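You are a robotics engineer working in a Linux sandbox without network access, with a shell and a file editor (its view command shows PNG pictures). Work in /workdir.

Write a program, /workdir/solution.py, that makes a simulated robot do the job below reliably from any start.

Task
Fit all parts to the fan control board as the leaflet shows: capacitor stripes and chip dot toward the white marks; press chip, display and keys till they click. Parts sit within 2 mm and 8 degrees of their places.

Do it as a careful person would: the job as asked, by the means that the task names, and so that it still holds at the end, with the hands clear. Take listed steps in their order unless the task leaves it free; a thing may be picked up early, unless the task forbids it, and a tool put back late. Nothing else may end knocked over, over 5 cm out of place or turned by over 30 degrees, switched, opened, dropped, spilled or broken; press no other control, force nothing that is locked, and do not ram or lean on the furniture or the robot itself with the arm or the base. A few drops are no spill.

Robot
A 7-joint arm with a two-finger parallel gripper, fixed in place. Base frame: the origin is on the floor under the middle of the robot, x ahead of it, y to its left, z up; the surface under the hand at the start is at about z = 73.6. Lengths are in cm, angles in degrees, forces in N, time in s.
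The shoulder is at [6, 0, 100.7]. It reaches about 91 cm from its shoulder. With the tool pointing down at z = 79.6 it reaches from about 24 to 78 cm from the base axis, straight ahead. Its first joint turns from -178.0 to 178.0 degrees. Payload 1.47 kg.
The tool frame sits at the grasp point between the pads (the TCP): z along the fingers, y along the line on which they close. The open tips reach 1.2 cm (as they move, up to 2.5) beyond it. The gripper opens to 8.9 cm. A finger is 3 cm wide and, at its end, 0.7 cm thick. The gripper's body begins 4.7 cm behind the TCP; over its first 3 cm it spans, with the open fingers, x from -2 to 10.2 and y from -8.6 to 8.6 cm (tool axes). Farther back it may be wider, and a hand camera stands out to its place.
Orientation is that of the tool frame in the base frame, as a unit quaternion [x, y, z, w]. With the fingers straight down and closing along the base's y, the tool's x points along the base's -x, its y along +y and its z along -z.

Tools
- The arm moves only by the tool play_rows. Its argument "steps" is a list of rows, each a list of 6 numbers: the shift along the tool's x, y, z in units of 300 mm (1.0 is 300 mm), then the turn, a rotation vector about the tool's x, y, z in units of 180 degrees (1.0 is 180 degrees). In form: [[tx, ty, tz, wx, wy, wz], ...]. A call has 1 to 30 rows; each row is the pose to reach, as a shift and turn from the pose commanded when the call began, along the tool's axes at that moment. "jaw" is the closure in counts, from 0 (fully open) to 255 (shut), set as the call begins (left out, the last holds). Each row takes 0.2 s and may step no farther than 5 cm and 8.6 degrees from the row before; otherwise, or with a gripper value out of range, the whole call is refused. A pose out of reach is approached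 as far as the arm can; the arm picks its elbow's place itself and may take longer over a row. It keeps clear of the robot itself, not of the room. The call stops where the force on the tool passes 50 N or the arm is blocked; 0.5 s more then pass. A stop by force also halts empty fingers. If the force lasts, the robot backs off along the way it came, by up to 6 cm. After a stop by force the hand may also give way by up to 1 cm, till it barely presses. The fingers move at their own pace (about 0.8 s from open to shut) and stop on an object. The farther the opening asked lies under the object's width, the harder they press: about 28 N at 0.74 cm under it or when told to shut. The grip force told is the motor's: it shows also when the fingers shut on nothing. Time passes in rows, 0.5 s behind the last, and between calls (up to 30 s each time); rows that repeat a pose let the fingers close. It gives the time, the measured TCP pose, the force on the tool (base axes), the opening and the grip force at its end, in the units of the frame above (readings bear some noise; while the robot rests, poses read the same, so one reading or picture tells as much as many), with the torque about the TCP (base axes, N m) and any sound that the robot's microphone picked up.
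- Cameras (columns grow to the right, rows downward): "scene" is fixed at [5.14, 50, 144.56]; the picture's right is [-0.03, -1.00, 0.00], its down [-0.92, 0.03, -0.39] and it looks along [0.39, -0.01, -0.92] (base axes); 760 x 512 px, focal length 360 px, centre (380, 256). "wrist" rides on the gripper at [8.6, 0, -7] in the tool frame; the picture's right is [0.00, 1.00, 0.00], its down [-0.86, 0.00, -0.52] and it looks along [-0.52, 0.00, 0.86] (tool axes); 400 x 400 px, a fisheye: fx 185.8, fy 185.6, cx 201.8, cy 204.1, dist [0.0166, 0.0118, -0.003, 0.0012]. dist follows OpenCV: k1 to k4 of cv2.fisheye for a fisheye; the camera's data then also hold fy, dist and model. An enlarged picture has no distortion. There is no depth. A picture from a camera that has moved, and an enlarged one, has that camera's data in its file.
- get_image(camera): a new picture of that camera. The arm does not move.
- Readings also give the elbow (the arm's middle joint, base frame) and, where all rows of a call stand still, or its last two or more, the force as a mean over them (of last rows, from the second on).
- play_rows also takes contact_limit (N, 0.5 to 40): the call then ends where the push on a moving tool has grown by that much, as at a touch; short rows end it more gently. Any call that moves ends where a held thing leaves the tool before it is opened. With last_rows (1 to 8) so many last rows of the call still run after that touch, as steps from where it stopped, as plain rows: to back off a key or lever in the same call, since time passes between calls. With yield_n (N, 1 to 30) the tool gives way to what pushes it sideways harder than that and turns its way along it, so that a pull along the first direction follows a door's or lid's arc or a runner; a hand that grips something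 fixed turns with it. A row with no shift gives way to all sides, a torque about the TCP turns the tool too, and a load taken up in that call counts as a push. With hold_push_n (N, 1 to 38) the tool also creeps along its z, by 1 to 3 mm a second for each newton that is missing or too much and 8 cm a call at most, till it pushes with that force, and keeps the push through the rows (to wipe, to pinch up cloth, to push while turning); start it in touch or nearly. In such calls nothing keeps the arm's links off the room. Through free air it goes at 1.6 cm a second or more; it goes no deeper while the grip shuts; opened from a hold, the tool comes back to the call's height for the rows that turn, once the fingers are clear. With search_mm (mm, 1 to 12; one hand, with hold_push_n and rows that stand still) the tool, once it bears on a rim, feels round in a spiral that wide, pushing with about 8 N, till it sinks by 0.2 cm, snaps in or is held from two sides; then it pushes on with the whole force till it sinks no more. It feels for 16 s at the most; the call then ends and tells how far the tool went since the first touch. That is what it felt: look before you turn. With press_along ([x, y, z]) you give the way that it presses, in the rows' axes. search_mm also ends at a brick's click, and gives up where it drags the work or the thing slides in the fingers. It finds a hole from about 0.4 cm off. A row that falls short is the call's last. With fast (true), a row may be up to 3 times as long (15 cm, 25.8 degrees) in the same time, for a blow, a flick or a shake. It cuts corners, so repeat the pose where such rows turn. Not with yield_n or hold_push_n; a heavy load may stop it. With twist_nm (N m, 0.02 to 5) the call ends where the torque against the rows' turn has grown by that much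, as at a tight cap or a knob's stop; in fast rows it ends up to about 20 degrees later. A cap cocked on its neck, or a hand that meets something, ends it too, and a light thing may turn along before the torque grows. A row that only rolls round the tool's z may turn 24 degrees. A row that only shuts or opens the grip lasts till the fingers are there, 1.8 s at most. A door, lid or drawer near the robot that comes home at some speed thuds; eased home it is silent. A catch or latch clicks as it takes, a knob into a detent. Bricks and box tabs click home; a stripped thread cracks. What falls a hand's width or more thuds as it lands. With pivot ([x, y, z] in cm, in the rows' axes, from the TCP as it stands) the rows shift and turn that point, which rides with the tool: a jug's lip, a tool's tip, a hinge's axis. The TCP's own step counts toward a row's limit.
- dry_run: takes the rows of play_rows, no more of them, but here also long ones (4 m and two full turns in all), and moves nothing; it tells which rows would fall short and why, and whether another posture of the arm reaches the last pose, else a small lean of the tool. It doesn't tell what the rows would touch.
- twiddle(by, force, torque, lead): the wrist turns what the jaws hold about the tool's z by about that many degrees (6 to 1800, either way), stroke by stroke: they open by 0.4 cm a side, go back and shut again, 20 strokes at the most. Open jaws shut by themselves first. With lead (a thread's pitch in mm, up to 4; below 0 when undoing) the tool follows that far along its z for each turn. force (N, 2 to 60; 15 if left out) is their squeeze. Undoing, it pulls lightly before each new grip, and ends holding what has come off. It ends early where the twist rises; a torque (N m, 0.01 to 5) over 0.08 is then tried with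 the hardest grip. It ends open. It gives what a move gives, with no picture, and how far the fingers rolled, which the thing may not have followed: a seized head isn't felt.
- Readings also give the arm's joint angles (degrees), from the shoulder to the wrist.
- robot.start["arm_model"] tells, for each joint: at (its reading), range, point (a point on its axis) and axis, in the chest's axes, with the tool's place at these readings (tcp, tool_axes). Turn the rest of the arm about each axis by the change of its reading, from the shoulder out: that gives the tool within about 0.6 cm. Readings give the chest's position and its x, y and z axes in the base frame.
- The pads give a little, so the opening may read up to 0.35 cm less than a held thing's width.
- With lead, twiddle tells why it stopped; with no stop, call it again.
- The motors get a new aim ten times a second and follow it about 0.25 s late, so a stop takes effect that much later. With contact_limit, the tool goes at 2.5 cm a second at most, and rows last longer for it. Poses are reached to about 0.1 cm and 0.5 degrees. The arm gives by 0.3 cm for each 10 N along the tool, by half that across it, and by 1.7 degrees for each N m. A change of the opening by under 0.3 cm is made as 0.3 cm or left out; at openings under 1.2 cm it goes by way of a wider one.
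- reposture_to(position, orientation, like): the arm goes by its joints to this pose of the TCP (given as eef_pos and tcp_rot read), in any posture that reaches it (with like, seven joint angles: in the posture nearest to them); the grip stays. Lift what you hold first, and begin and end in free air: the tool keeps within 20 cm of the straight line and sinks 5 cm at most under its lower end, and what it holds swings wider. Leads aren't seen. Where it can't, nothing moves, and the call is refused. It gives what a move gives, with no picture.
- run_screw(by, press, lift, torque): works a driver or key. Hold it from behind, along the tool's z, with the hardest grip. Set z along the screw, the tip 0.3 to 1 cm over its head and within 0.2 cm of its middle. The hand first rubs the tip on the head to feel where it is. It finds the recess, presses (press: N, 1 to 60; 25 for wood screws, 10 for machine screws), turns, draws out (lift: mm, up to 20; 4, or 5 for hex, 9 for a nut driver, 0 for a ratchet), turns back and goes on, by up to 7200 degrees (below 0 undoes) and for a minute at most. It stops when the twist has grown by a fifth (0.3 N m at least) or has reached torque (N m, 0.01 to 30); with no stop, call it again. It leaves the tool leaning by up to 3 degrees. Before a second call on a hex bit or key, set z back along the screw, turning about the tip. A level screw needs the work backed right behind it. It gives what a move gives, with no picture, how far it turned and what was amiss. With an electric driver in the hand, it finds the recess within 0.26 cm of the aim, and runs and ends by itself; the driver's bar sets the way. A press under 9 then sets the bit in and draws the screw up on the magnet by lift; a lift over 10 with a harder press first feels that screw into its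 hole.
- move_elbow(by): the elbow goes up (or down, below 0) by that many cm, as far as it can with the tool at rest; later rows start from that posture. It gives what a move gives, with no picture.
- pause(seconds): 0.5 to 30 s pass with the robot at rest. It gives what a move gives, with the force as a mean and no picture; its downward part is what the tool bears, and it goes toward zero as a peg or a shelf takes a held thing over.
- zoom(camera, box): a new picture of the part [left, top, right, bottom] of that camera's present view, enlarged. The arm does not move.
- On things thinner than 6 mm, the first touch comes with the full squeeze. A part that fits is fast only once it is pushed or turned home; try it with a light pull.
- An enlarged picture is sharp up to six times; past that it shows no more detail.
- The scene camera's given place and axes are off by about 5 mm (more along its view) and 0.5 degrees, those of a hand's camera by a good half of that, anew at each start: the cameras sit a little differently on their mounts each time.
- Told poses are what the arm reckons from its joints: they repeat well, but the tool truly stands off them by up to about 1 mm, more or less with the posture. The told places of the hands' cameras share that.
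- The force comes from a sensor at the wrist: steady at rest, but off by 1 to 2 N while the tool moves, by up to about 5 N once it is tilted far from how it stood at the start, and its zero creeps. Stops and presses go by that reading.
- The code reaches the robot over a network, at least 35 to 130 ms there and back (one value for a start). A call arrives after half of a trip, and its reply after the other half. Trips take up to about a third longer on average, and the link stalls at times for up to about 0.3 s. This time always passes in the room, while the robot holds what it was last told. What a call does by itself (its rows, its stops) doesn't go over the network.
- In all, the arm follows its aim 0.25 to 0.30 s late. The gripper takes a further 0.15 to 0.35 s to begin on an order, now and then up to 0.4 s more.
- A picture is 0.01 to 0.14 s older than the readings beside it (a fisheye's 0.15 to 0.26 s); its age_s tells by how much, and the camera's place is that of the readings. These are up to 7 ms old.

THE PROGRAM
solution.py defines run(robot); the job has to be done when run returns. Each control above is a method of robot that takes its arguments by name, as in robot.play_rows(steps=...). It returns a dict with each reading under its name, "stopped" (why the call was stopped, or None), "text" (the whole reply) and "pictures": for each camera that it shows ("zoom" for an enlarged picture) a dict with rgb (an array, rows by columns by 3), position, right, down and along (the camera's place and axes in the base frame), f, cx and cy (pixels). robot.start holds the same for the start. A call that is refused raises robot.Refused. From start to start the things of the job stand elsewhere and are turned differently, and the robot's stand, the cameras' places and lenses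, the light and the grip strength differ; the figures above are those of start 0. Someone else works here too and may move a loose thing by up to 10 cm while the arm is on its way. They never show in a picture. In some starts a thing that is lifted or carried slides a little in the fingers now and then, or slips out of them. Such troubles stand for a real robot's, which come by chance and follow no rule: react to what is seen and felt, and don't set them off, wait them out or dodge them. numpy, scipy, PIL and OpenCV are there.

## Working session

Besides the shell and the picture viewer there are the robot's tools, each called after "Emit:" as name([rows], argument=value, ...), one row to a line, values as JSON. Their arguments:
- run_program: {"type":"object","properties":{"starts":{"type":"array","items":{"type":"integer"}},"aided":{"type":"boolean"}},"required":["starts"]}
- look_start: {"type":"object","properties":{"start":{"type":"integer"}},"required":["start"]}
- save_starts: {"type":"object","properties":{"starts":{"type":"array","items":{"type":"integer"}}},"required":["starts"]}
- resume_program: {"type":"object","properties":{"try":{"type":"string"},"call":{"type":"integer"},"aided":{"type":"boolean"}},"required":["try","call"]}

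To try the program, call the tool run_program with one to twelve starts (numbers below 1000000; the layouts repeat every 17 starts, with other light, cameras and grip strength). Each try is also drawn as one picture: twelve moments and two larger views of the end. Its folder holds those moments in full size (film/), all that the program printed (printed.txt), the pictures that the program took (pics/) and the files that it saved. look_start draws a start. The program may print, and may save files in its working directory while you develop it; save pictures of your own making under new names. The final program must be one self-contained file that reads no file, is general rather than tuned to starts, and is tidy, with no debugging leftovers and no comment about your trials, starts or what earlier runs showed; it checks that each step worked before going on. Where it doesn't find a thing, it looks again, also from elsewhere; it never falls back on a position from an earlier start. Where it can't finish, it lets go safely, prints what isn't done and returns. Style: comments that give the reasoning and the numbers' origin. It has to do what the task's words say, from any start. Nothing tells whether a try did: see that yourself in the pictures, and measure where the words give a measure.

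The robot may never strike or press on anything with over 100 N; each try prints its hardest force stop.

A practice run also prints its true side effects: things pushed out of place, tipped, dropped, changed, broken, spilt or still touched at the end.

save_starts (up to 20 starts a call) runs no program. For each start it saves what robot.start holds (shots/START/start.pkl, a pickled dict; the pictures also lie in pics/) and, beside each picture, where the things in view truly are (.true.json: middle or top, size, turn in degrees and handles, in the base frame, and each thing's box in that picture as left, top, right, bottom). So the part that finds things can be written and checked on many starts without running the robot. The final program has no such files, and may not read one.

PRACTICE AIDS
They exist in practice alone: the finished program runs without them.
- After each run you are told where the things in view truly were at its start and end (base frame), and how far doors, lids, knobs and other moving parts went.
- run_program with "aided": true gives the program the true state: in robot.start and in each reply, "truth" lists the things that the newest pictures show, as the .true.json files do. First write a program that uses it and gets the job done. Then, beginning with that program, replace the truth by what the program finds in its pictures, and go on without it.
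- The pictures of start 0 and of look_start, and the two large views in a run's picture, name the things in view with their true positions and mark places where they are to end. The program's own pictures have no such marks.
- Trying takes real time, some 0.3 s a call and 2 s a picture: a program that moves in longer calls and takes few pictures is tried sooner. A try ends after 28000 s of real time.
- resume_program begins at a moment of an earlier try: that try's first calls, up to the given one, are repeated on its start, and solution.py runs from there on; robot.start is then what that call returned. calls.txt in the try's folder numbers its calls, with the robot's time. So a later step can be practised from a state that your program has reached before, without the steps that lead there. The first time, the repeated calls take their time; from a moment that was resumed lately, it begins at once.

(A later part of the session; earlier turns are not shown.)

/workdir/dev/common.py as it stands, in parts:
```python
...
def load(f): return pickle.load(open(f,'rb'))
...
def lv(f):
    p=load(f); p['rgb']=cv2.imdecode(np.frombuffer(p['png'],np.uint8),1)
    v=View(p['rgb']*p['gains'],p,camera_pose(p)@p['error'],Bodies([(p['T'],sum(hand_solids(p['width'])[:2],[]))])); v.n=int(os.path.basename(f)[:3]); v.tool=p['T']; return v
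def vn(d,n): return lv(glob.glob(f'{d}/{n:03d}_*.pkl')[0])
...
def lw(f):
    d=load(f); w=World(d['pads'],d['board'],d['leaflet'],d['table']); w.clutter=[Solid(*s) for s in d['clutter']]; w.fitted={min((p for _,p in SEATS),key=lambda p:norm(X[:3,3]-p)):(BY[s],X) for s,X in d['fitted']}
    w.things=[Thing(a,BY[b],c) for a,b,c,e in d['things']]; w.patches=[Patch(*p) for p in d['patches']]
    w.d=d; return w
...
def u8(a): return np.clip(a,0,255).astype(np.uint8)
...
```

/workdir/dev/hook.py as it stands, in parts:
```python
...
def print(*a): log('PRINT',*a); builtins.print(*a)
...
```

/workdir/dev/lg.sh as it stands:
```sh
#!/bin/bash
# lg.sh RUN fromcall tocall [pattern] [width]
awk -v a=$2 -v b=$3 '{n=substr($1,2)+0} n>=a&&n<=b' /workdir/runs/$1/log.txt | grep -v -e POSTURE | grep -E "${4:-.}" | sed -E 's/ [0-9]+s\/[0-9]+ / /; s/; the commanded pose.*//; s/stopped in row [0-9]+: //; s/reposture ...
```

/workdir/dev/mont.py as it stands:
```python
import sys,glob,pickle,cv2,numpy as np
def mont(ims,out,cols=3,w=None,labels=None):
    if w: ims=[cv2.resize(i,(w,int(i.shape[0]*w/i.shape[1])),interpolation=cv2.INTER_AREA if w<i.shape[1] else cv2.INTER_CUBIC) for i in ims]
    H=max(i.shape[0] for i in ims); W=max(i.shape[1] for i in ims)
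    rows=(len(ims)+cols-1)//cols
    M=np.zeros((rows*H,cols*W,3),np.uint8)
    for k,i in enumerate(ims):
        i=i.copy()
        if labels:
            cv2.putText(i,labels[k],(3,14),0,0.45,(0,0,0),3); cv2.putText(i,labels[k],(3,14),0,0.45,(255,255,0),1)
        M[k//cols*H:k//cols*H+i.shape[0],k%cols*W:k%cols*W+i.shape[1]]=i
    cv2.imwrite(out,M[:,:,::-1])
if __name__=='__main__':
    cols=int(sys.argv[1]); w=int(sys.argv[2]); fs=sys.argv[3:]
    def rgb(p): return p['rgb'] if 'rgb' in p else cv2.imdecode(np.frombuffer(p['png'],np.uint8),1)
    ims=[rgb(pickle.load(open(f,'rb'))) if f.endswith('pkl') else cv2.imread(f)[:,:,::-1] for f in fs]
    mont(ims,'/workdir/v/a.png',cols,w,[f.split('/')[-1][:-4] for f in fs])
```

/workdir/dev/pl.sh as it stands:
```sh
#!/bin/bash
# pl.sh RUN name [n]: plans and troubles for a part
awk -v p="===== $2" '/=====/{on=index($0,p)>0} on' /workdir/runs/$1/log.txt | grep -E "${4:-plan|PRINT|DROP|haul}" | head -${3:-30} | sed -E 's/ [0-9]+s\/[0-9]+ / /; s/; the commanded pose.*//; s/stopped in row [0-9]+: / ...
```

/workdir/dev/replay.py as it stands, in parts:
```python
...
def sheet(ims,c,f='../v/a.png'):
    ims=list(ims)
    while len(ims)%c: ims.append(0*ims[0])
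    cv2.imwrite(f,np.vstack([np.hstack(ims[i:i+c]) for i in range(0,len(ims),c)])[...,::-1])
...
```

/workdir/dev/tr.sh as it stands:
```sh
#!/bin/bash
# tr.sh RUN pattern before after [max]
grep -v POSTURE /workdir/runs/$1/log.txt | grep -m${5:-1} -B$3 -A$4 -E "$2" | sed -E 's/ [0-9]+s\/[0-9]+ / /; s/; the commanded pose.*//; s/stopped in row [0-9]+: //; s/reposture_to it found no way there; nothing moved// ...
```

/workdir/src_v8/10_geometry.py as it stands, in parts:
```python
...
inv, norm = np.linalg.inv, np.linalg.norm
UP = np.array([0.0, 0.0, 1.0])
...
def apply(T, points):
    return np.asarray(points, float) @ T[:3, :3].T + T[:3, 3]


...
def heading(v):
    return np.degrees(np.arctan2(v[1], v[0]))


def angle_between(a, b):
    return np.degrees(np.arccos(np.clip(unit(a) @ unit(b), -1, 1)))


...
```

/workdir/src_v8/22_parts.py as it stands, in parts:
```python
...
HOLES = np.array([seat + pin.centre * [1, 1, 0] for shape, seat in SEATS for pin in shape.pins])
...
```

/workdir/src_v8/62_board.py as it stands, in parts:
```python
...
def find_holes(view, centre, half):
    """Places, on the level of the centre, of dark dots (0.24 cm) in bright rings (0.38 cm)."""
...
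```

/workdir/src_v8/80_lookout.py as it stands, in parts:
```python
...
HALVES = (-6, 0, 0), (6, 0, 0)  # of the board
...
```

```bash
cd /workdir; dev/pl.sh 041_start131 chip 22 "plan|PRINT|haul|confirm|load"; echo; dev/pl.sh 041_start126 white 40 "plan|PRINT|haul|load|white key T|heard" | cut -c1-100
```

```text
363 v144] plan r50 t0 -> seat c1.3 w1.4 lean5/5 tip[-.9 . .1] y[. 1. .]
367 v145] confirm [.06 -.01 .01] rate .7 T[-.01 .08 -.11] tilt 0/0 yaw 0
372 v145] PRINT chip: the fingers missed it
384 v148] plan r50 t0 -> seat c1.3 w1.4 lean5/5 tip[-.9 . .1] y[-. -1. -.]
389 v149] confirm [.01 .02 .] rate .63 T[.05 .05 -.14] tilt 0/0 yaw 0
394 v149] PRINT chip: the fingers missed it
406 v152] haul
411 v153] confirm [.04 .01 .01] rate .73 T[-. .08 -.14] tilt 0/0 yaw 0
419 v154] load [-.01 -.02 -.02] [. -. -.] w 3.67 16.6 sup .68 T[-.03 .05 -.14] tilt 0/0 yaw 0
422 v155] load [-.01 .05 -.01] [. -. -.] w 3.67 16.6 sup .83 T[.03 .08 -.06] tilt 0/0 yaw 0
435 v158] plan r36 t0 -> seat c1.4 w1.4 lean5/5 tip[.9 -. .1] y[. 1. .]
439 v159] confirm [-.01 .06 .] rate .68 T[.07 -. -.14] tilt 0/0 yaw 0
444 v159] PRINT chip: the fingers missed it
455 v162] plan r36 t0 -> seat c1.4 w1.4 lean5/5 tip[-.9 . .1] y[. 1. .]
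459 v163] confirm [-.02 . .] rate .69 T[. . -.13] tilt 0/0 yaw 1
464 v163] PRINT chip: the fingers missed it
475 v166] haul
479 v167] confirm [. -. .01] rate .76 T[.06 .03 -.14] tilt 0/0 yaw 0
487 v168] load [.04 .01 .04] [. . -.] w 3.67 16.5 sup .84 T[.01 .04 -.07] tilt 0/0 yaw 0
490 v169] load [-.03 -. -.03] [. -. -.] w 3.67 16.7 sup .72 T[.05 .04 -.08] tilt 0/0 yaw 0
503 v172] plan r36 t0 -> seat c1.4 w1.4 lean5/5 tip[.9 -. .1] y[. 1. .]
507 v173] confirm [. .03 .] rate .73 T[.07 .05 -.13] tilt 0/0 yaw 0

366 v140] plan r59 t0 -> seat c1.3 w1.2 lean0/0 tip[-. -. .1] y[.5 -.87 -.]
378 v142] load [-. -.02 -.] [. -. -.] w 1.21 20.8 sup .77 T-
379 v142] reposture_to heard None stopped the held thing left the tool
379 v142] PRINT white key: stopped on the way (the held thing left the tool
478 v192] reposture_to heard None stopped the held thing left the tool
478 v192] PRINT white key: stopped on the way (the held thing left the tool
519 v204] reposture_to heard None stopped the held thing left the tool
519 v204] PRINT white key: stopped on the way (the held thing left the tool
531 v207] reposture_to heard None stopped the held thing left the tool
531 v207] PRINT white key: stopped on the way (the held thing left the tool
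532 v207] pause heard thud stopped None
555 v213] id 210 [26.6 78.8 73.7] .05 white key True T-
576 v222] id 219 [-20.9 80.3 73.7] .16 white key True T-
730 v288] id 284 [84.4 45.2 73.7] .0 white key True T-
763 v299] plan r54 t0 -> seat c1.3 w1.2 lean0/0 tip[-. -. .1] y[.5 -.87 -.]
776 v301] load [.02 -.05 .01] [. -. -.] w 1.21 20.8 sup .77 T-
779 v302] load [-. .03 -.] [. -. -.] w 1.21 20.5 sup .73 T-
783 v304] load [-. .05 .03] [. -2. -.] w 1.21 20.6 sup .79 T-
802 v306] play_rows heard snap stopped None
804 v306] plan r52 t0 -> seat c1.3 w1.2 lean0/0 tip[-. -. .1] y[.26 -.97 -.]
816 v308] load [. .03 .] [-. -. .] w 1.24 20.5 sup .75 T-
819 v309] load [-.02 -.03 .02] [. -2. .] w 1.24 20.2 sup .74 T-
823 v311] load [-.01 .01 -.01] [-. -. .] w 1.24 20.9 sup .73 T-
829 v311] play_rows heard snap stopped None
917 v354] id 351 [54.4 26. 73.7] .16 white key True T-
995 v382] id 378 [84.4 45.0 73.7] .01 white key True T-
1015 v388] id 385 [26.8 78.8 73.7] .07 white key True T-
1215 v504] id 501 [49.9 22.6 73.7] .15 white key True T-
1296 v530] id 527 [26.7 79.0 73.7] .07 white key True T-
1305 v533] PRINT white key: it is nowhere in sight
1479 v610] id 607 [84.4 45.2 73.7] .0 white key True T-
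1517 v623] id 620 [-20.6 80.6 73.7] .18 white key True T-
1672 v727] id 721 [53.8 25.5 73.7] .09 white key True T-
1780 v764] PRINT white key: it is nowhere in sight
1874 v814] id 811 [50.7 23.2 73.7] .16 white key True T-
1944 v836] id 832 [84.4 45.2 73.7] .01 white key True T-
1975 v846] id 843 [44.6 73.2 73.7] .14 white key True T-
1984 v849] id 846 [26.7 78.7 73.7] .03 white key True T-
2004 v855] id 852 [48.3 74.4 73.7] .11 white key True T-
2294 v1005] PRINT white key: it is nowhere in sight
```

```bash
cd /workdir; dev/lg.sh 041_start126 376 560 . 110 | head -24; sed -n '378,384p;530,534p' runs/041_start126/calls.txt; cd dev; cat > g10.py <<'EOF'
from common import *
d='../runs/041_start126'
for n in (141,142,145,150,160,191,192,203,204,206,207):
    p=load(glob.glob(f'{d}/{n:03d}_*.pkl')[0]); print(n,p['width'],p['T'][:3,3].round(1),angle_between(p['T'][:3,2],-UP).round())
w=lw(sorted(glob.glob(d+'/w0*.pk'))[3]); print(w.table[:3,3],heading(w.table[:3,0]),w.board[:3,3],[p[:3,3] for p in w.pads])
EOF
python3 g10.py
```

```text
378 v142] load [-. -.02 -.] [. -. -.] w 1.21 20.8 sup .77 T-
379 v142] reposture_to heard None stopped the held thing left the tool
379 v142] PRINT white key: stopped on the way (the held thing left the tool
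384 v144] board True [.02 .02 .] -.03
398 v150] REFUSED [38.6 -12.1 -.02 162.0 99.2 -.61 -98.2] [37.4 15.2 82.8]
399 v150] REFUSED [38.6 -12.1 -.02 162.0 99.2 -.61 -98.2] [37.4 15.2 82.8]
403 v151] id [148, 149, 150] [45.9 30.6 76.7] .19 yellow True T[-32.6 29.0 -3.33] tilt 90/0 yaw -19
403 v151] REFUSED [-14.1 -44.7 -.72 149.2 -.92 42.5 .7] [42.7 -9.84 107.6]
417 v156] board True [-.01 -.02 .] .01
466 v189] survey 14 patches 17 things
476 v192] id [189, 190, 191] [54.7 26.3 73.7] .0
476 v192] REFUSED [35.6 -9.26 .13 136.4 .03 52.8 -.05] [38.5 23.3 91.2]
478 v192] reposture_to heard None stopped the held thing left the tool
478 v192] PRINT white key: stopped on the way (the held thing left the tool
485 v194] REFUSED [34.2 -14.9 -.13 164.9 95.8 -.75 -94.6] [37.7 11.9 82.9]
486 v194] REFUSED [34.2 -14.9 -.13 164.9 95.8 -.75 -94.6] [37.7 11.9 82.9]
490 v195] id [192, 193, 194] [47.4 26.6 76.9] .21 yellow True T[-33.7 32.5 -3.3] tilt 90/4 yaw -19
490 v195] REFUSED [57.9 4.41 .33 126.0 -.03 49.5 .] [30.2 39.2 88.5]
500 v199] REFUSED [81.8 4.47 .1 164.3 35.3 -20.2 -12.9] [20.3 36.5 79.7]
501 v199] REFUSED [81.8 4.47 .1 164.3 35.3 -20.2 -12.9] [20.3 36.5 79.7]
506 v201] id [195, 197, 199] [34.7 46.6 73.7] .07 grey True T[50.0 -20.0 .03] tilt 90/90 yaw 31
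506 v201] id [196, 198, 200] [31.9 44.3 73.7] .0
506 v201] REFUSED [30.0 33.5 -3.1 74.2 1.8 72.2 -1.] [61.8 29.5 94.5]
517 v204] id [201, 202, 203] [69.4 33.5 73.7] .0
378 497.7 s zoom
379 500.2 s reposture_to
380 501.5 s pause
381 504.1 s reposture_to
382 505.4 s pause
383 505.5 s zoom
384 505.6 s zoom
530 669.1 s zoom
531 672.1 s reposture_to
532 673.4 s pause
533 675.5 s reposture_to
534 678.2 s reposture_to
141 1.21 [63.5 11.6 82.6] 0.0
142 0.36 [38.4 31.4 91.9] 0.0
145 0.48 [34.4 36.4 93.9] 0.0
150 0.36 [37.5 15.2 82.8] 30.0
160 0.32 [ 14.1  58.5 102.8] 15.0
191 0.32 [43.9 12.5 79.7] 30.0
192 0.41 [40.3 21.9 91.7] 0.0
203 0.32 [73.8 22.  83.1] 0.0
204 0.48 [34.5 43.8 88.5] 0.0
206 0.44 [29.7 38.  81.8] 15.0
207 0.41 [85.8 33.4 85. ] 45.0
[48.48  51.852 73.73 ] -48.39862899712958 [44.531 37.404 76.93 ] [array([25.481, 54.454, 73.73 ]), array([60.31 , 15.245, 73.73 ])]
```

```bash
cd /workdir && for s in 126 127 128 129 131 132 1000 1001 1002 1003 1004 1005; do echo -n "$s: "; tail -1 runs/041_start$s/log.txt | cut -c1-30 | tr '\n' ' '; grep camera runs/041_start$s/log.txt | sed -E 's/.*camera//; s/  +/ /g; s/holes.*miss//' | cut -c1-170; done; dev/pl.sh 041_start131 display 8 "confirm|load|touch|pushed|seat "
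```

```text
126: [3514 4295s/6855 v1272] end  [ 0.05 -0.08 0.16] [ 0.03 -0.04 -0.13] board [44.5 37.4 76.93] -50.32  [0.01 0.01 0.01 0.01 0.01 0.01 0.02 0.01 0. 0.01]
127: [1648 2364s/4308 v389] end  [-0.12 0.12 0.49] [-0.04 0.19 -0.28] board [41.02 47.75 77.05] -39.71  [0.02 0.03 0.02 0.04 0.04 0.04 0.04 0.01 0.01 0.01]
128: [1264 1860s/3129 v292] end  [-0.08 0. 0.35] [ 0.17 0. -0.03] board [40.58 5.9 77.34] -9.18  [0.03 0.01 0. 0.01 0. 0. 0.01 0. 0.02 0.01]
129: [2127 3042s/4775 v521] end  [-0.11 0.04 -0.41] [-0.21 0.07 -0.1 ] board [37.25 45.79 77.39] -46.15  [0.01 0.01 0.01 0.01 0. 0.01 0.01 0.01 0. 0. ]
131: [8374 9833s/13142 v3264] end  [-0.09 -0.34 0.81] [ 0.05 -0.35 0.21] board [52.6 8.36 76.76] -96.2  [0.03 0.71 0.02 0.06 0.04 0.22 0.02 0.38 0.43 0.07]
132: [2031 2969s/4877 v479] end  [-0.23 0.1 -0.07] [ 0.11 -0. 0.01] board [47.12 2.33 76.92] -103.8  [0.01 0.02 0.01 0.02 0.01 0.02 0.02 0.01 0.03 0.01]
1000: [2806 3497s/4099 v1157] end  [-0.07 0.08 -0. ] [-0.22 -0.12 0.17] board [44.41 9.73 77.39] 2.36  [0.01 0.01 0.02 0.02 0. 0.01 0. 0. 0.01 0.01]
1001: [2519 3293s/4117 v853] end  [-0.04 0.04 -0.08] [-0.09 0.15 -0.14] board [42.83 44.03 77.58] -41.48  [0.01 0.01 0.01 0.03 0.01 0.01 0.03 0.02 0.02 0.01]
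1002: [1653 2250s/2851 v568] end  [ 0.17 -0.2 0.34] [-0.22 0.08 -0.44] board [46.29 5.52 76.55] 73.21  [0.03 0.01 0.02 0. 0.02 0.02 0.01 0.02 0.01 0.02]
1003: [1748 2292s/2889 v613] end  [-0.03 -0.06 -0.29] [-0.04 -0.02 -0.13] board [32.23 42.2 77.27] -42.29  [0.01 0.01 0. 0.01 0.02 0.01 0.01 0. 0.01 0. ]
1004: [2726 3342s/4057 v1068] end  [ 0.21 0.11 -0.2 ] [-0.12 -0.02 0.03] board [35.91 45.79 77.57] -45.61  [0.01 0.01 0. 0.01 0.01 0.01 0.01 0.01 0.01 0.02]
1005: [2147 2843s/3404 v727] end  [ 0.17 0.02 -0.02] [-0.01 0.13 -0.26] board [50.97 11.04 77.76] -79.95  [0.02 0.03 0.01 0.01 0.01 0.01 0.01 0.01 0.01 0.01]
310 v137] plan r53 t0 -> seat c.9 w1.9 lean0/0 tip[-. . -.1] y[. 1. .]
314 v138] confirm [. .01 .01] rate .75 T-
322 v139] load [.03 .04 .03] [. -. -.] w 1.89 19.6 sup .8 T-
325 v140] load [-.03 -.05 -.03] [. -. -.] w 1.89 19.1 sup .79 T-
329 v142] load [.01 .02 .01] [-. -. .] w 1.89 20.0 sup .69 T-
354 v144] seat .83 T-
358 v144] touch True [.04 -.01 .12]
361 v144] pushed [.06 -.01 -.] [-7.23 -3.76 18.6] True
```

```bash
cd /workdir && cat src/62_board.py | sed -n 1,75p; ls runs/041_start131/0[0-2]*_*.pkl | xargs -n1 basename | tr '\n' ' ' | cut -c1-700; head -8 runs/041_start131/log.txt | cut -c1-220;  cd dev; cat > g11.py <<'EOF'
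from common import *
from replay import sheet
d='../runs/041_start131'; ims=[]
for f in sorted(glob.glob(d+'/0[0-2]*_board_views.pkl'))[:12]:
    v=lv(f); im=cv2.resize(u8(v.rgb),(260,260)); cv2.putText(im,str(v.n),(3,16),0,.5,(0,0,255),2); ims.append(im)
d='../runs/041_start126'
for f in sorted(glob.glob(d+'/15*_wide_views.pkl'))[:3]:
    v=lv(f); ims.append(cv2.resize(u8(v.rgb),(260,260)))
sheet(ims,5)
EOF
python3 g11.py
```

```text
# ---------------------------------------------------------------------------
# The board's holes: the finest marks there are, for the board's pose and the camera's
# ---------------------------------------------------------------------------

def find_holes(view, centre, half):
    """Places, on the level of the centre, of dark dots (0.24 cm) in bright rings (0.38 cm)."""
    scale, n = 40, 11
    flat = view.from_above(centre, half, scale)
    radius = np.hypot(*np.mgrid[-n:n + 1, -n:n + 1]) / scale
    pattern = blur(np.select([radius < 0.12, radius < 0.19], [0, 1], 0.45).astype(np.float32), 1.2)
    match = cv2.matchTemplate(flat.rgb[..., 1].copy(), pattern, cv2.TM_CCOEFF_NORMED)
    match = np.pad(match, n)
    peaks = (match == ndimage.maximum_filter(match, 9)) & (match > 0.7)
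    found = []
    for i, j in np.argwhere(peaks & ndimage.minimum_filter(flat.valid, n)):
        cuts = (match[i, j - 1:j + 2], match[i - 1:i + 2, j])
        found.append(np.add([j, i], [(c - a) / (2 * (2 * b - a - c) + 1e-6) for a, b, c in cuts]))
    return flat.on_plane(np.reshape(found, (-1, 2)), centre[2])


def match_holes(board, found, within=0.15):
    """Which of the found holes lie on one of the board's, and on which."""
    gaps = norm(found[:, None] - apply(board, HOLES), axis=2)
    near = gaps.min(1) < within
    return near, gaps.argmin(1)[near]


def align_holes(board, found, reach, yaws=(0,)):
    """The board's pose, shifted within reach and turned by one of the yaws, that explains
    most of the holes found; and how many it explains."""
    best = (0.0, board)
    for yaw in yaws:
        shifts = (found[:, None] - apply(board @ spin(yaw), HOLES)).reshape(-1, 3)
        shifts = shifts[norm(shifts, axis=1) < reach]
        for votes in np.exp(-(norm(shifts[:, None] - shifts, axis=2) / 0.15) ** 2):
            shift = votes @ shifts / votes.sum()
            score = votes.sum() - 0.5 * norm(shift) / reach
            if score > best[0]:
                best = score, pose(shift) @ board @ spin(yaw)
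    return best[1], match_holes(best[1], found)[0].sum()


def settle_board(board, found):
    """The board's place and yaw by least squares; a few close holes barely move the yaw."""
    near, which = match_holes(board, found)
    holes = apply(board, HOLES[which])
    old, new = holes.mean(0), found[near].mean(0)
    a, b = holes - old, found[near] - new
    yaw = np.degrees(np.cross(a, b)[:, 2].sum() / ((a * a).sum() + 5))
    return pose(new) @ spin(yaw) @ pose(-old) @ board


def trace_board(board, views, others):
    """The board's pose near a rough one, by its edges in close views; and how well they fit."""
    steps = (-0.9, -0.45, 0, 0.45, 0.9)
    poses = [refine(BOARD, board @ pose(shift), views, [0.5, 0.5, 0.001, 0.01, 0.01, 2],
                    others=others, reach=0.4) for shift in grid(steps[::2], steps, [0])]
    return max(((X, edge_support(BOARD, X, views, others)) for X in poses), key=lambda entry: entry[1])


def resect_board(sightings, board):
    """The board's pose, its height too, that explains holes seen from one place."""
    def misses(x):
        return np.concatenate([(view.project(apply(board @ pose(x[:3]) @ spin(x[3]), holes))
                                - pixels).ravel() for view, pixels, holes in sightings])

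    x = least_squares(misses, np.zeros(4), loss="soft_l1").x
    return board @ pose(x[:3]) @ spin(x[3])


def adjust_camera(sightings, board):
    """The camera's mounting error and the board's pose that explain holes seen from all sides.

000_wide_views.pkl 001_wide_views.pkl 002_wide_views.pkl 003_board_views.pkl 004_board_views.pkl 005_track_board.pkl 006_board_views.pkl 007_board_views.pkl 008_board_views.pkl 009_board_views.pkl 010_board_views.pkl 011_board_views.pkl 012_board_views.pkl 013_board_views.pkl 014_board_views.pkl 015_board_views.pkl 016_wide_views.pkl 017_wide_views.pkl 018_wide_views.pkl 019_scan.pkl 020_scan.pkl 021_scan.pkl 022_scan.pkl 023_scan.pkl 024_scan.pkl 025_scan.pkl 026_scan.pkl 027_scan.pkl 028_scan.pkl 029_scan.pkl 
[14 16s/19 v5]   board True [0.53 0.2  0.  ] 0.14
[17 20s/23 v6]   board True [-0.05 -0.04 -0.  ] -0.07
[20 29s/32 v6]    touch True [56.09  6.55 76.76]
[42 53s/59 v16] camera [-0.09 -0.34  0.81] [ 0.05 -0.35  0.21] board [52.6   8.36 76.76] -96.2 holes [8, 3, 12, 8, 8, 4, 17, 3, 4, 6] miss [0.03 0.71 0.02 0.06 0.04 0.22 0.02 0.38 0.43 0.07]
[91 80s/108 v49] survey 32 patches 0 things
[91 80s/108 v49] ===== display (-10.3, -3.6, 0.58)
[105 98s/138 v56]  id [49, 52, 55] [ 49.02 -23.28  74.96] 0.66 white key True T-
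[114 116s/162 v59]  id [56, 57, 58] [ 35.42 -17.3   73.56] 0.75 red key True T-
```

View /workdir/v/a.png

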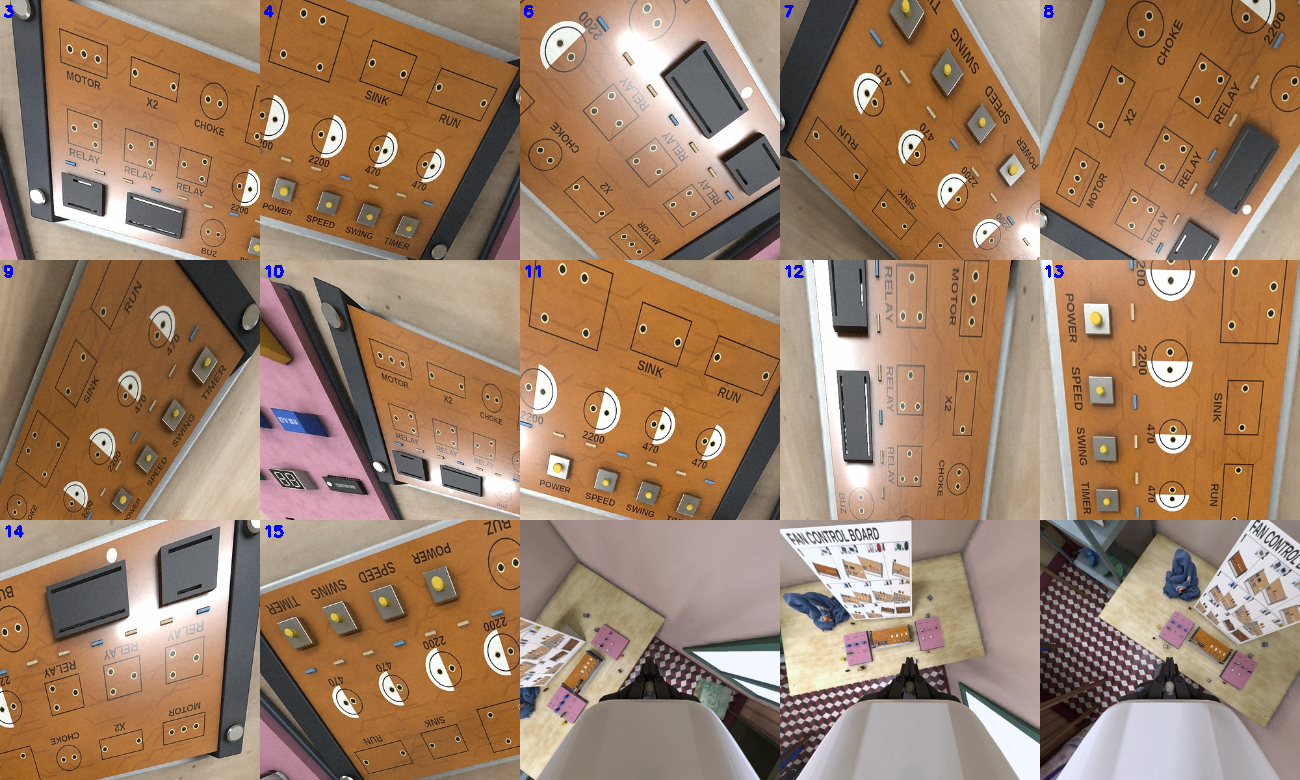

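```bash
cd /workdir && sed -n 75,90p src/62_board.py; cd dev; cat > g12.py <<'EOF'
from common import *
from replay import sheet
d='../runs/041_start131'; ims=[]
w=lw(sorted(glob.glob(d+'/w0*.pk'))[0]); B=w.board
for n in range(6,16):
    v=vn(d,n); F=find_holes(v,apply(B,HALVES[n%2]),8.); G=F[:,None]-apply(B,HOLES); k=norm(G,axis=2).argmin(1); E=G[np.arange(len(F)),k]@B[:3,:3]
    print(n,len(F),np.median(E,0)[:2].round(2),E.std(0)[:2].round(2))
for n in (156,157):
    v=vn('../runs/041_start126',n); h=len(v.rgb); ims.append(cv2.resize(u8(v.rgb[int(.48*h):int(.72*h),int(.38*h):int(.62*h)]),(300,300),interpolation=cv2.INTER_CUBIC))
v=vn('../runs/041_start126',141); ims.append(cv2.resize(u8(v.rgb),(300,300)))
sheet(ims,3)
EOF
python3 g12.py; cd ..; grep -h camera runs/0[2-4]*/log.txt | sed -E 's/.*camera \[ *//; s/\].*//' | awk '{print $3}' | sort -n | tr '\n' ' ' | awk '{print NF; for(i=1;i<=6;i++)printf "%s ",$i; print "..."; for(i=NF-5;i<=NF;i++)printf "%s ",$i}'
```

```text
    The board's height has to be known: from above, it looks the same as the camera's.
    """
    def unpack(x):
        return pose(x[:3], rot(x[3:6])), board @ pose([*x[6:8], 0], rot(x[8:]))

    def misses(x):
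        error, B = unpack(x)
        return np.concatenate([(to_pixels(view.lens, apply(inv(view.camera @ error) @ B, holes))
                                - pixels).ravel() for view, pixels, holes in sightings]
                              + [2 * x[:6], 100 * x[8:10]])

    x = least_squares(misses, np.zeros(11), loss="soft_l1").x
    x[8:10] = 0
    return unpack(x)
6 18 [-0.41 -0.23] [0.33 0.15]
7 9 [ 0.08 -0.05] [0.2  0.12]
8 18 [ 0.13 -0.1 ] [0.14 0.08]
9 12 [0.37 0.04] [0.23 0.07]
10 16 [-0.4   0.13] [0.24 0.1 ]
11 12 [-0.    0.34] [0.21 0.11]
12 18 [-0.4   0.11] [0.22 0.08]
13 10 [-0.08  0.28] [0.13 0.06]
14 19 [-0.19 -0.08] [0.24 0.12]
15 11 [0.16 0.11] [0.23 0.16]
117
-0.6 -0.48 -0.47 -0.45 -0.45 -0.44 ...
0.49 0.49 0.55 0.59 0.6 0.81 
```

View /workdir/v/a.png

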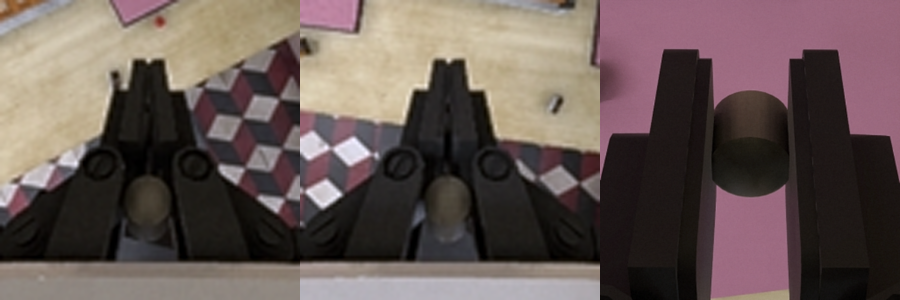

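```bash
cd /workdir && dev/tr.sh 041_start1005 "passed its limit" 7 3; echo; dev/tr.sh 041_start129 "it slipped out" 4 16 | cut -c1-110; echo; grep -h -A1 "  sweep" runs/041_*/log.txt | sed -E 's/ [0-9]+s\/[0-9]+ / /; s/  +/ /g' | cut -c1-110; dev/pl.sh 041_start1004 purple 10 | cut -c1-100
```

```text
748 v274] confirm [.05 .03 .01] rate .62 T[-.15 .03 -.] tilt 179/180 yaw -179
756 v275] load [.05 -.04 .13] [-. -1. -.] w 1.58 24.0 sup .8 T[-.08 -.06 -.17] tilt 180/179 yaw 180
756 v275] REFUSED [62.5 7.35 .3 137.2 -45.4 64.9 -36.1] [33.7 24.2 83.7]
760 v276] load [-.02 .02 -.04] [. -2. .] w 1.58 23.8 sup .85 T[.07 -.12 -.01] tilt 70/68 yaw -180
773 v279] id 276 [35.3 22.1 74.5] .67 chip True T[-.09 .04 -.02] tilt 0/0 yaw 0
773 v279] plan r37 t0 -> seat c1.3 w1.4 lean5/5 tip[.9 -. .1] y[-. -1. -.]
777 v280] confirm [.01 .03 -.] rate .72 T[-.1 . -.02] tilt 0/0 yaw 0
781 v280] play_rows heard None stopped the force on the tool passed its limit at 50 N (the readings are from after the stop)
784 v280] PRINT chip: it slipped out of the fingers
795 v283] id 280 [35.0 22.6 74.5] .69 chip True T[-.04 .1 -.02] tilt 0/0 yaw 1
795 v283] plan r37 t0 -> seat c1.3 w1.4 lean5/5 tip[.9 -. .1] y[. 1. .]

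842 v221] plan r58 t0 -> seat c1.1 w1.2 lean0/0 tip[-. -. .4] y[.5 -.87 -.]
846 v222] confirm [.05 . -.] rate .68 T[-.07 .07 -.08] tilt 0/0 yaw 1
853 v222] play_rows heard None stopped the held thing left the tool
854 v222] draw 1.2
857 v222] PRINT purple: it slipped out of the fingers
868 v225] id 222 [55.3 29.7 75.5] .67 purple True T[-.03 .04 -.05] tilt 0/0 yaw 0
868 v225] plan r60 t0 -> seat c1.0 w1.2 lean0/0 tip[. . .2] y[1. -. .]
872 v226] PRINT purple: it is not where it was seen
883 v229] id 226 [60.2 24.8 75.5] .71 purple True T[-.04 -. -.06] tilt 0/0 yaw -1
883 v229] haul
887 v230] confirm [.03 -.02 .] rate .62 T[-.07 .02 -.06] tilt 0/0 yaw -1
895 v230] draw -.1
899 v231] load [.01 -. .02] [. . -.] w 1.26 23.8 sup .78 T[-.07 -.01 -.1] tilt 0/0 yaw -0
902 v232] load [-.01 -.01 -.02] [-. . .] w 1.26 24.1 sup .78 T[.05 -.04 -.06] tilt 0/0 yaw -1
916 v235] id 232 [55.0 3.61 74.1] .65 purple True T[.05 .01 .01] tilt 90/90 yaw 0
916 v235] plan r47 t90 -> t180 [55.0 3.62 76.8] c3.8 w1.2 lean35/55 tip[-. -.3 1.1] y[-1. .03 -.]
922 v236] confirm [-.01 .01 .] rate .59 T[.06 . .01] tilt 90/90 yaw 2
930 v237] load [-. .01 .03] [-. -2. -.] w 1.29 23.5 sup .74 T[.06 . .] tilt 90/88 yaw 2
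931 v237] REFUSED [-4.51 28.1 -.03 158.1 -15.5 -63.1 -2.] [52.6 3.13 82.1]
935 v238] load [.02 -. -.01] [-. -. -.] w 1.29 23.6 sup .69 T[-.05 -.04 .03] tilt 177/180 yaw 1
949 v241] id 238 [54.9 3.64 74.1] .62 purple False T[.03 -.02 -.02] tilt 180/176 yaw 1

[426 v193] sweep [-15.53 -1.77 -0.18] [-0. 11. -0.]
[433 v193] swept 10.57
--
[3607 v1120] sweep [ -8.45 -16.42 -0.56] [2.3 1.93 0. ]
[3610 v1120] PRINT yellow capacitor: stopped on the way down (stopped in row 2: the force on the tool changed 
2549 v997] plan r59 t0 -> seat c1.0 w1.2 lean0/0 tip[-. . .3] y[. 1. .]
2566 v999] DROP purple [48.3 37. 82.1] [15.0 2.83 4.58]
2719 v1067] haul
2719 v1067] plan r56 t90 -> t90 [24.9 35.4 74.9] c5.2 w1.2 lean0/0 tip[. .2 .7] y[-1. . -.]
2724 v1068] PRINT purple: stopped on the way down (the force on the tool changed by as much as was a
2726 v1068] PRINT GIVEUP purple
2726 v1068] PRINT GIVEUP transformer
2726 v1068] PRINT Not fitted: purple, transformer
```

```bash
cd /workdir && dev/lg.sh 041_start129 949 1200 "plan|PRINT|haul|lever|draw|survey" 100; dev/pl.sh 041_start1004 white 12 "PRINT|DROP|plan|haul" | cut -c1-100; grep -h "board True" runs/041_start1005/log.txt | sed -E 's/.*\[([0-9]+) .*True \[/\1 /; s/\]//' | awk '($2*$2+$3*$3)>.09'; sed -n 778,784p runs/041_start1005/calls.txt; dev/pl.sh 041_start1003 white 8 "PRINT|DROP|plan|haul" | cut -c1-100; dev/pl.sh 041_start132 purple 30 "PRINT|plan|haul|lever|confirm" | cut -c1-100
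```

```text
958 v244] plan r49 t176 -> t90 [54.6 2.72 74.8] c4.3 w1.2 lean24/65 tip[-.8 .2 1.2] y[-.26 -.97 -.]
971 v246] PRINT purple: no free way leads there
988 v249] plan r49 t176 -> t90 [54.6 2.72 74.8] c4.3 w1.2 lean21/65 tip[.6 .6 1.2] y[-.71 .71 .]
1001 v251] PRINT purple: no free way leads there
1027 v257] haul
1056 v263] plan r49 t176 -> t90 [54.6 2.68 74.8] c4.3 w1.2 lean21/65 tip[.8 .4 1.2] y[-.5 .87 .]
1087 v269] plan r49 t90 -> seat c4.3 w1.2 lean60/30 tip[.5 .5 1.] y[.71 -.71 -.]
1137 v276] plan r58 t0 -> seat c1.1 w1.2 lean0/0 tip[-. -. .3] y[.5 -.87 -.]
1150 v277] PRINT purple: it sticks in the foam
728 v260] plan r55 t0 -> seat c1.3 w1.2 lean0/0 tip[-. -. .1] y[.26 -.97 -.]
741 v262] DROP white key [42.8 36.6 82.4] [11.4 -1.41 4.91]
1045 v389] plan r52 t0 -> seat c1.5 w1.2 lean0/0 tip[-. -. .3] y[.5 -.87 -.]
1086 v396] plan r54 t0 -> seat c1.3 w1.2 lean0/0 tip[-.2 -.3 .1] y[.87 -.5 -.]
1099 v398] DROP white key [42.8 35.7 82.3] [11.9 -2.06 4.73]
1378 v517] haul
1378 v517] PRINT white key: the fingers can neither grip it nor push it clear
1613 v620] haul
1641 v626] plan r60 t0 -> seat c1.3 w1.2 lean0/0 tip[-. -. .1] y[.97 -.26 -.]
2233 v899] plan r52 t180 -> t180 [24.0 35.8 75.4] c1.5 w1.2 lean0/0 tip[.4 -.4 .8] y[.71 .71 .]
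2248 v901] DROP white key [21.2 52.8 79.5] [-15.3 -5.54 1.93]
2261 v904] plan r58 t0 -> seat c1.6 w1.2 lean5/5 tip[.4 -.4 .3] y[.71 .71 .]
679  0.31 -1.47 -0.   1.82
778 1056.3 s play_rows
779 1058.2 s play_rows
780 1059.8 s play_rows
781 1060.9 s play_rows
782 1062.3 s play_rows
783 1063.8 s play_rows
784 1065.0 s pause
613 v225] plan r52 t0 -> seat c1.4 w1.2 lean0/0 tip[-. . .1] y[.71 .71 .]
627 v227] DROP white key [21.3 53.0 79.2] [-15.3 .73 2.02]
640 v230] haul
640 v230] plan r55 t90 -> t90 [14.6 37.7 74.6] c4.2 w1.6 lean5/5 tip[-.1 -.3 1.1] y[-. .87 .5]
669 v236] plan r39 t90 -> t25 [15.0 37.9 74.3] c2.8 w1.2 lean0/65 tip[-.6 -. 1.8] y[. 1. .]
701 v242] plan r39 t0 -> seat c1.4 w1.2 lean0/0 tip[-. . .1] y[-.71 -.71 -.]
710 v243] PRINT white key: the fingers missed it
829 v299] plan r48 t0 -> seat c1.3 w1.2 lean0/0 tip[-. -. .1] y[.71 -.71 -.]
882 v233] plan r46 t0 -> seat c1.1 w1.2 lean0/0 tip[-. . .4] y[.5 .87 .]
886 v234] confirm [.04 -. .] rate .71 T[-.04 .01 -.03] tilt 0/0 yaw 0
897 v234] PRINT purple: it sticks in the foam
1049 v301] lever 1.84 44 lean .0 [.87 -.5 .]
1054 v302] confirm [.03 .03 .] rate .62 T[-. -.01 .05] tilt 1/0 yaw 0
1097 v307] plan r65 t90 -> t90 [60.1 -38.4 74.3] c1.7 w1.2 lean5/5 tip[-.3 -. 1.] y[.05 -1. -.]
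1101 v308] confirm [-.02 .03 .] rate .62 T[.05 .02 -.03] tilt 90/90 yaw 0
1125 v313] plan r67 t90 -> seat c4.4 w1.2 lean60/30 tip[.3 .6 1.] y[.89 -.45 -.]
1130 v314] confirm [.02 .01 .] rate .57 T[-.01 .06 -.06] tilt 90/90 yaw -1
1188 v323] PRINT purple: it does not go into its holes
1224 v335] plan r67 t90 -> seat c6.4 w1.2 lean60/30 tip[-.3 .7 1.1] y[.95 .33 -.]
1229 v336] confirm [. .02 .] rate .62 T[.05 .01 -.01] tilt 90/90 yaw 0
1267 v342] plan r50 t0 -> seat c1.1 w1.2 lean5/5 tip[-.1 . .4] y[-. -1. -.]
1271 v343] PRINT purple: it is not where it was seen
1282 v346] plan r50 t0 -> seat c1.1 w1.2 lean0/0 tip[-. . .3] y[. 1. .]
1286 v347] confirm [.03 -.01 .] rate .71 T[-.02 .01 -.03] tilt 0/0 yaw -1
```

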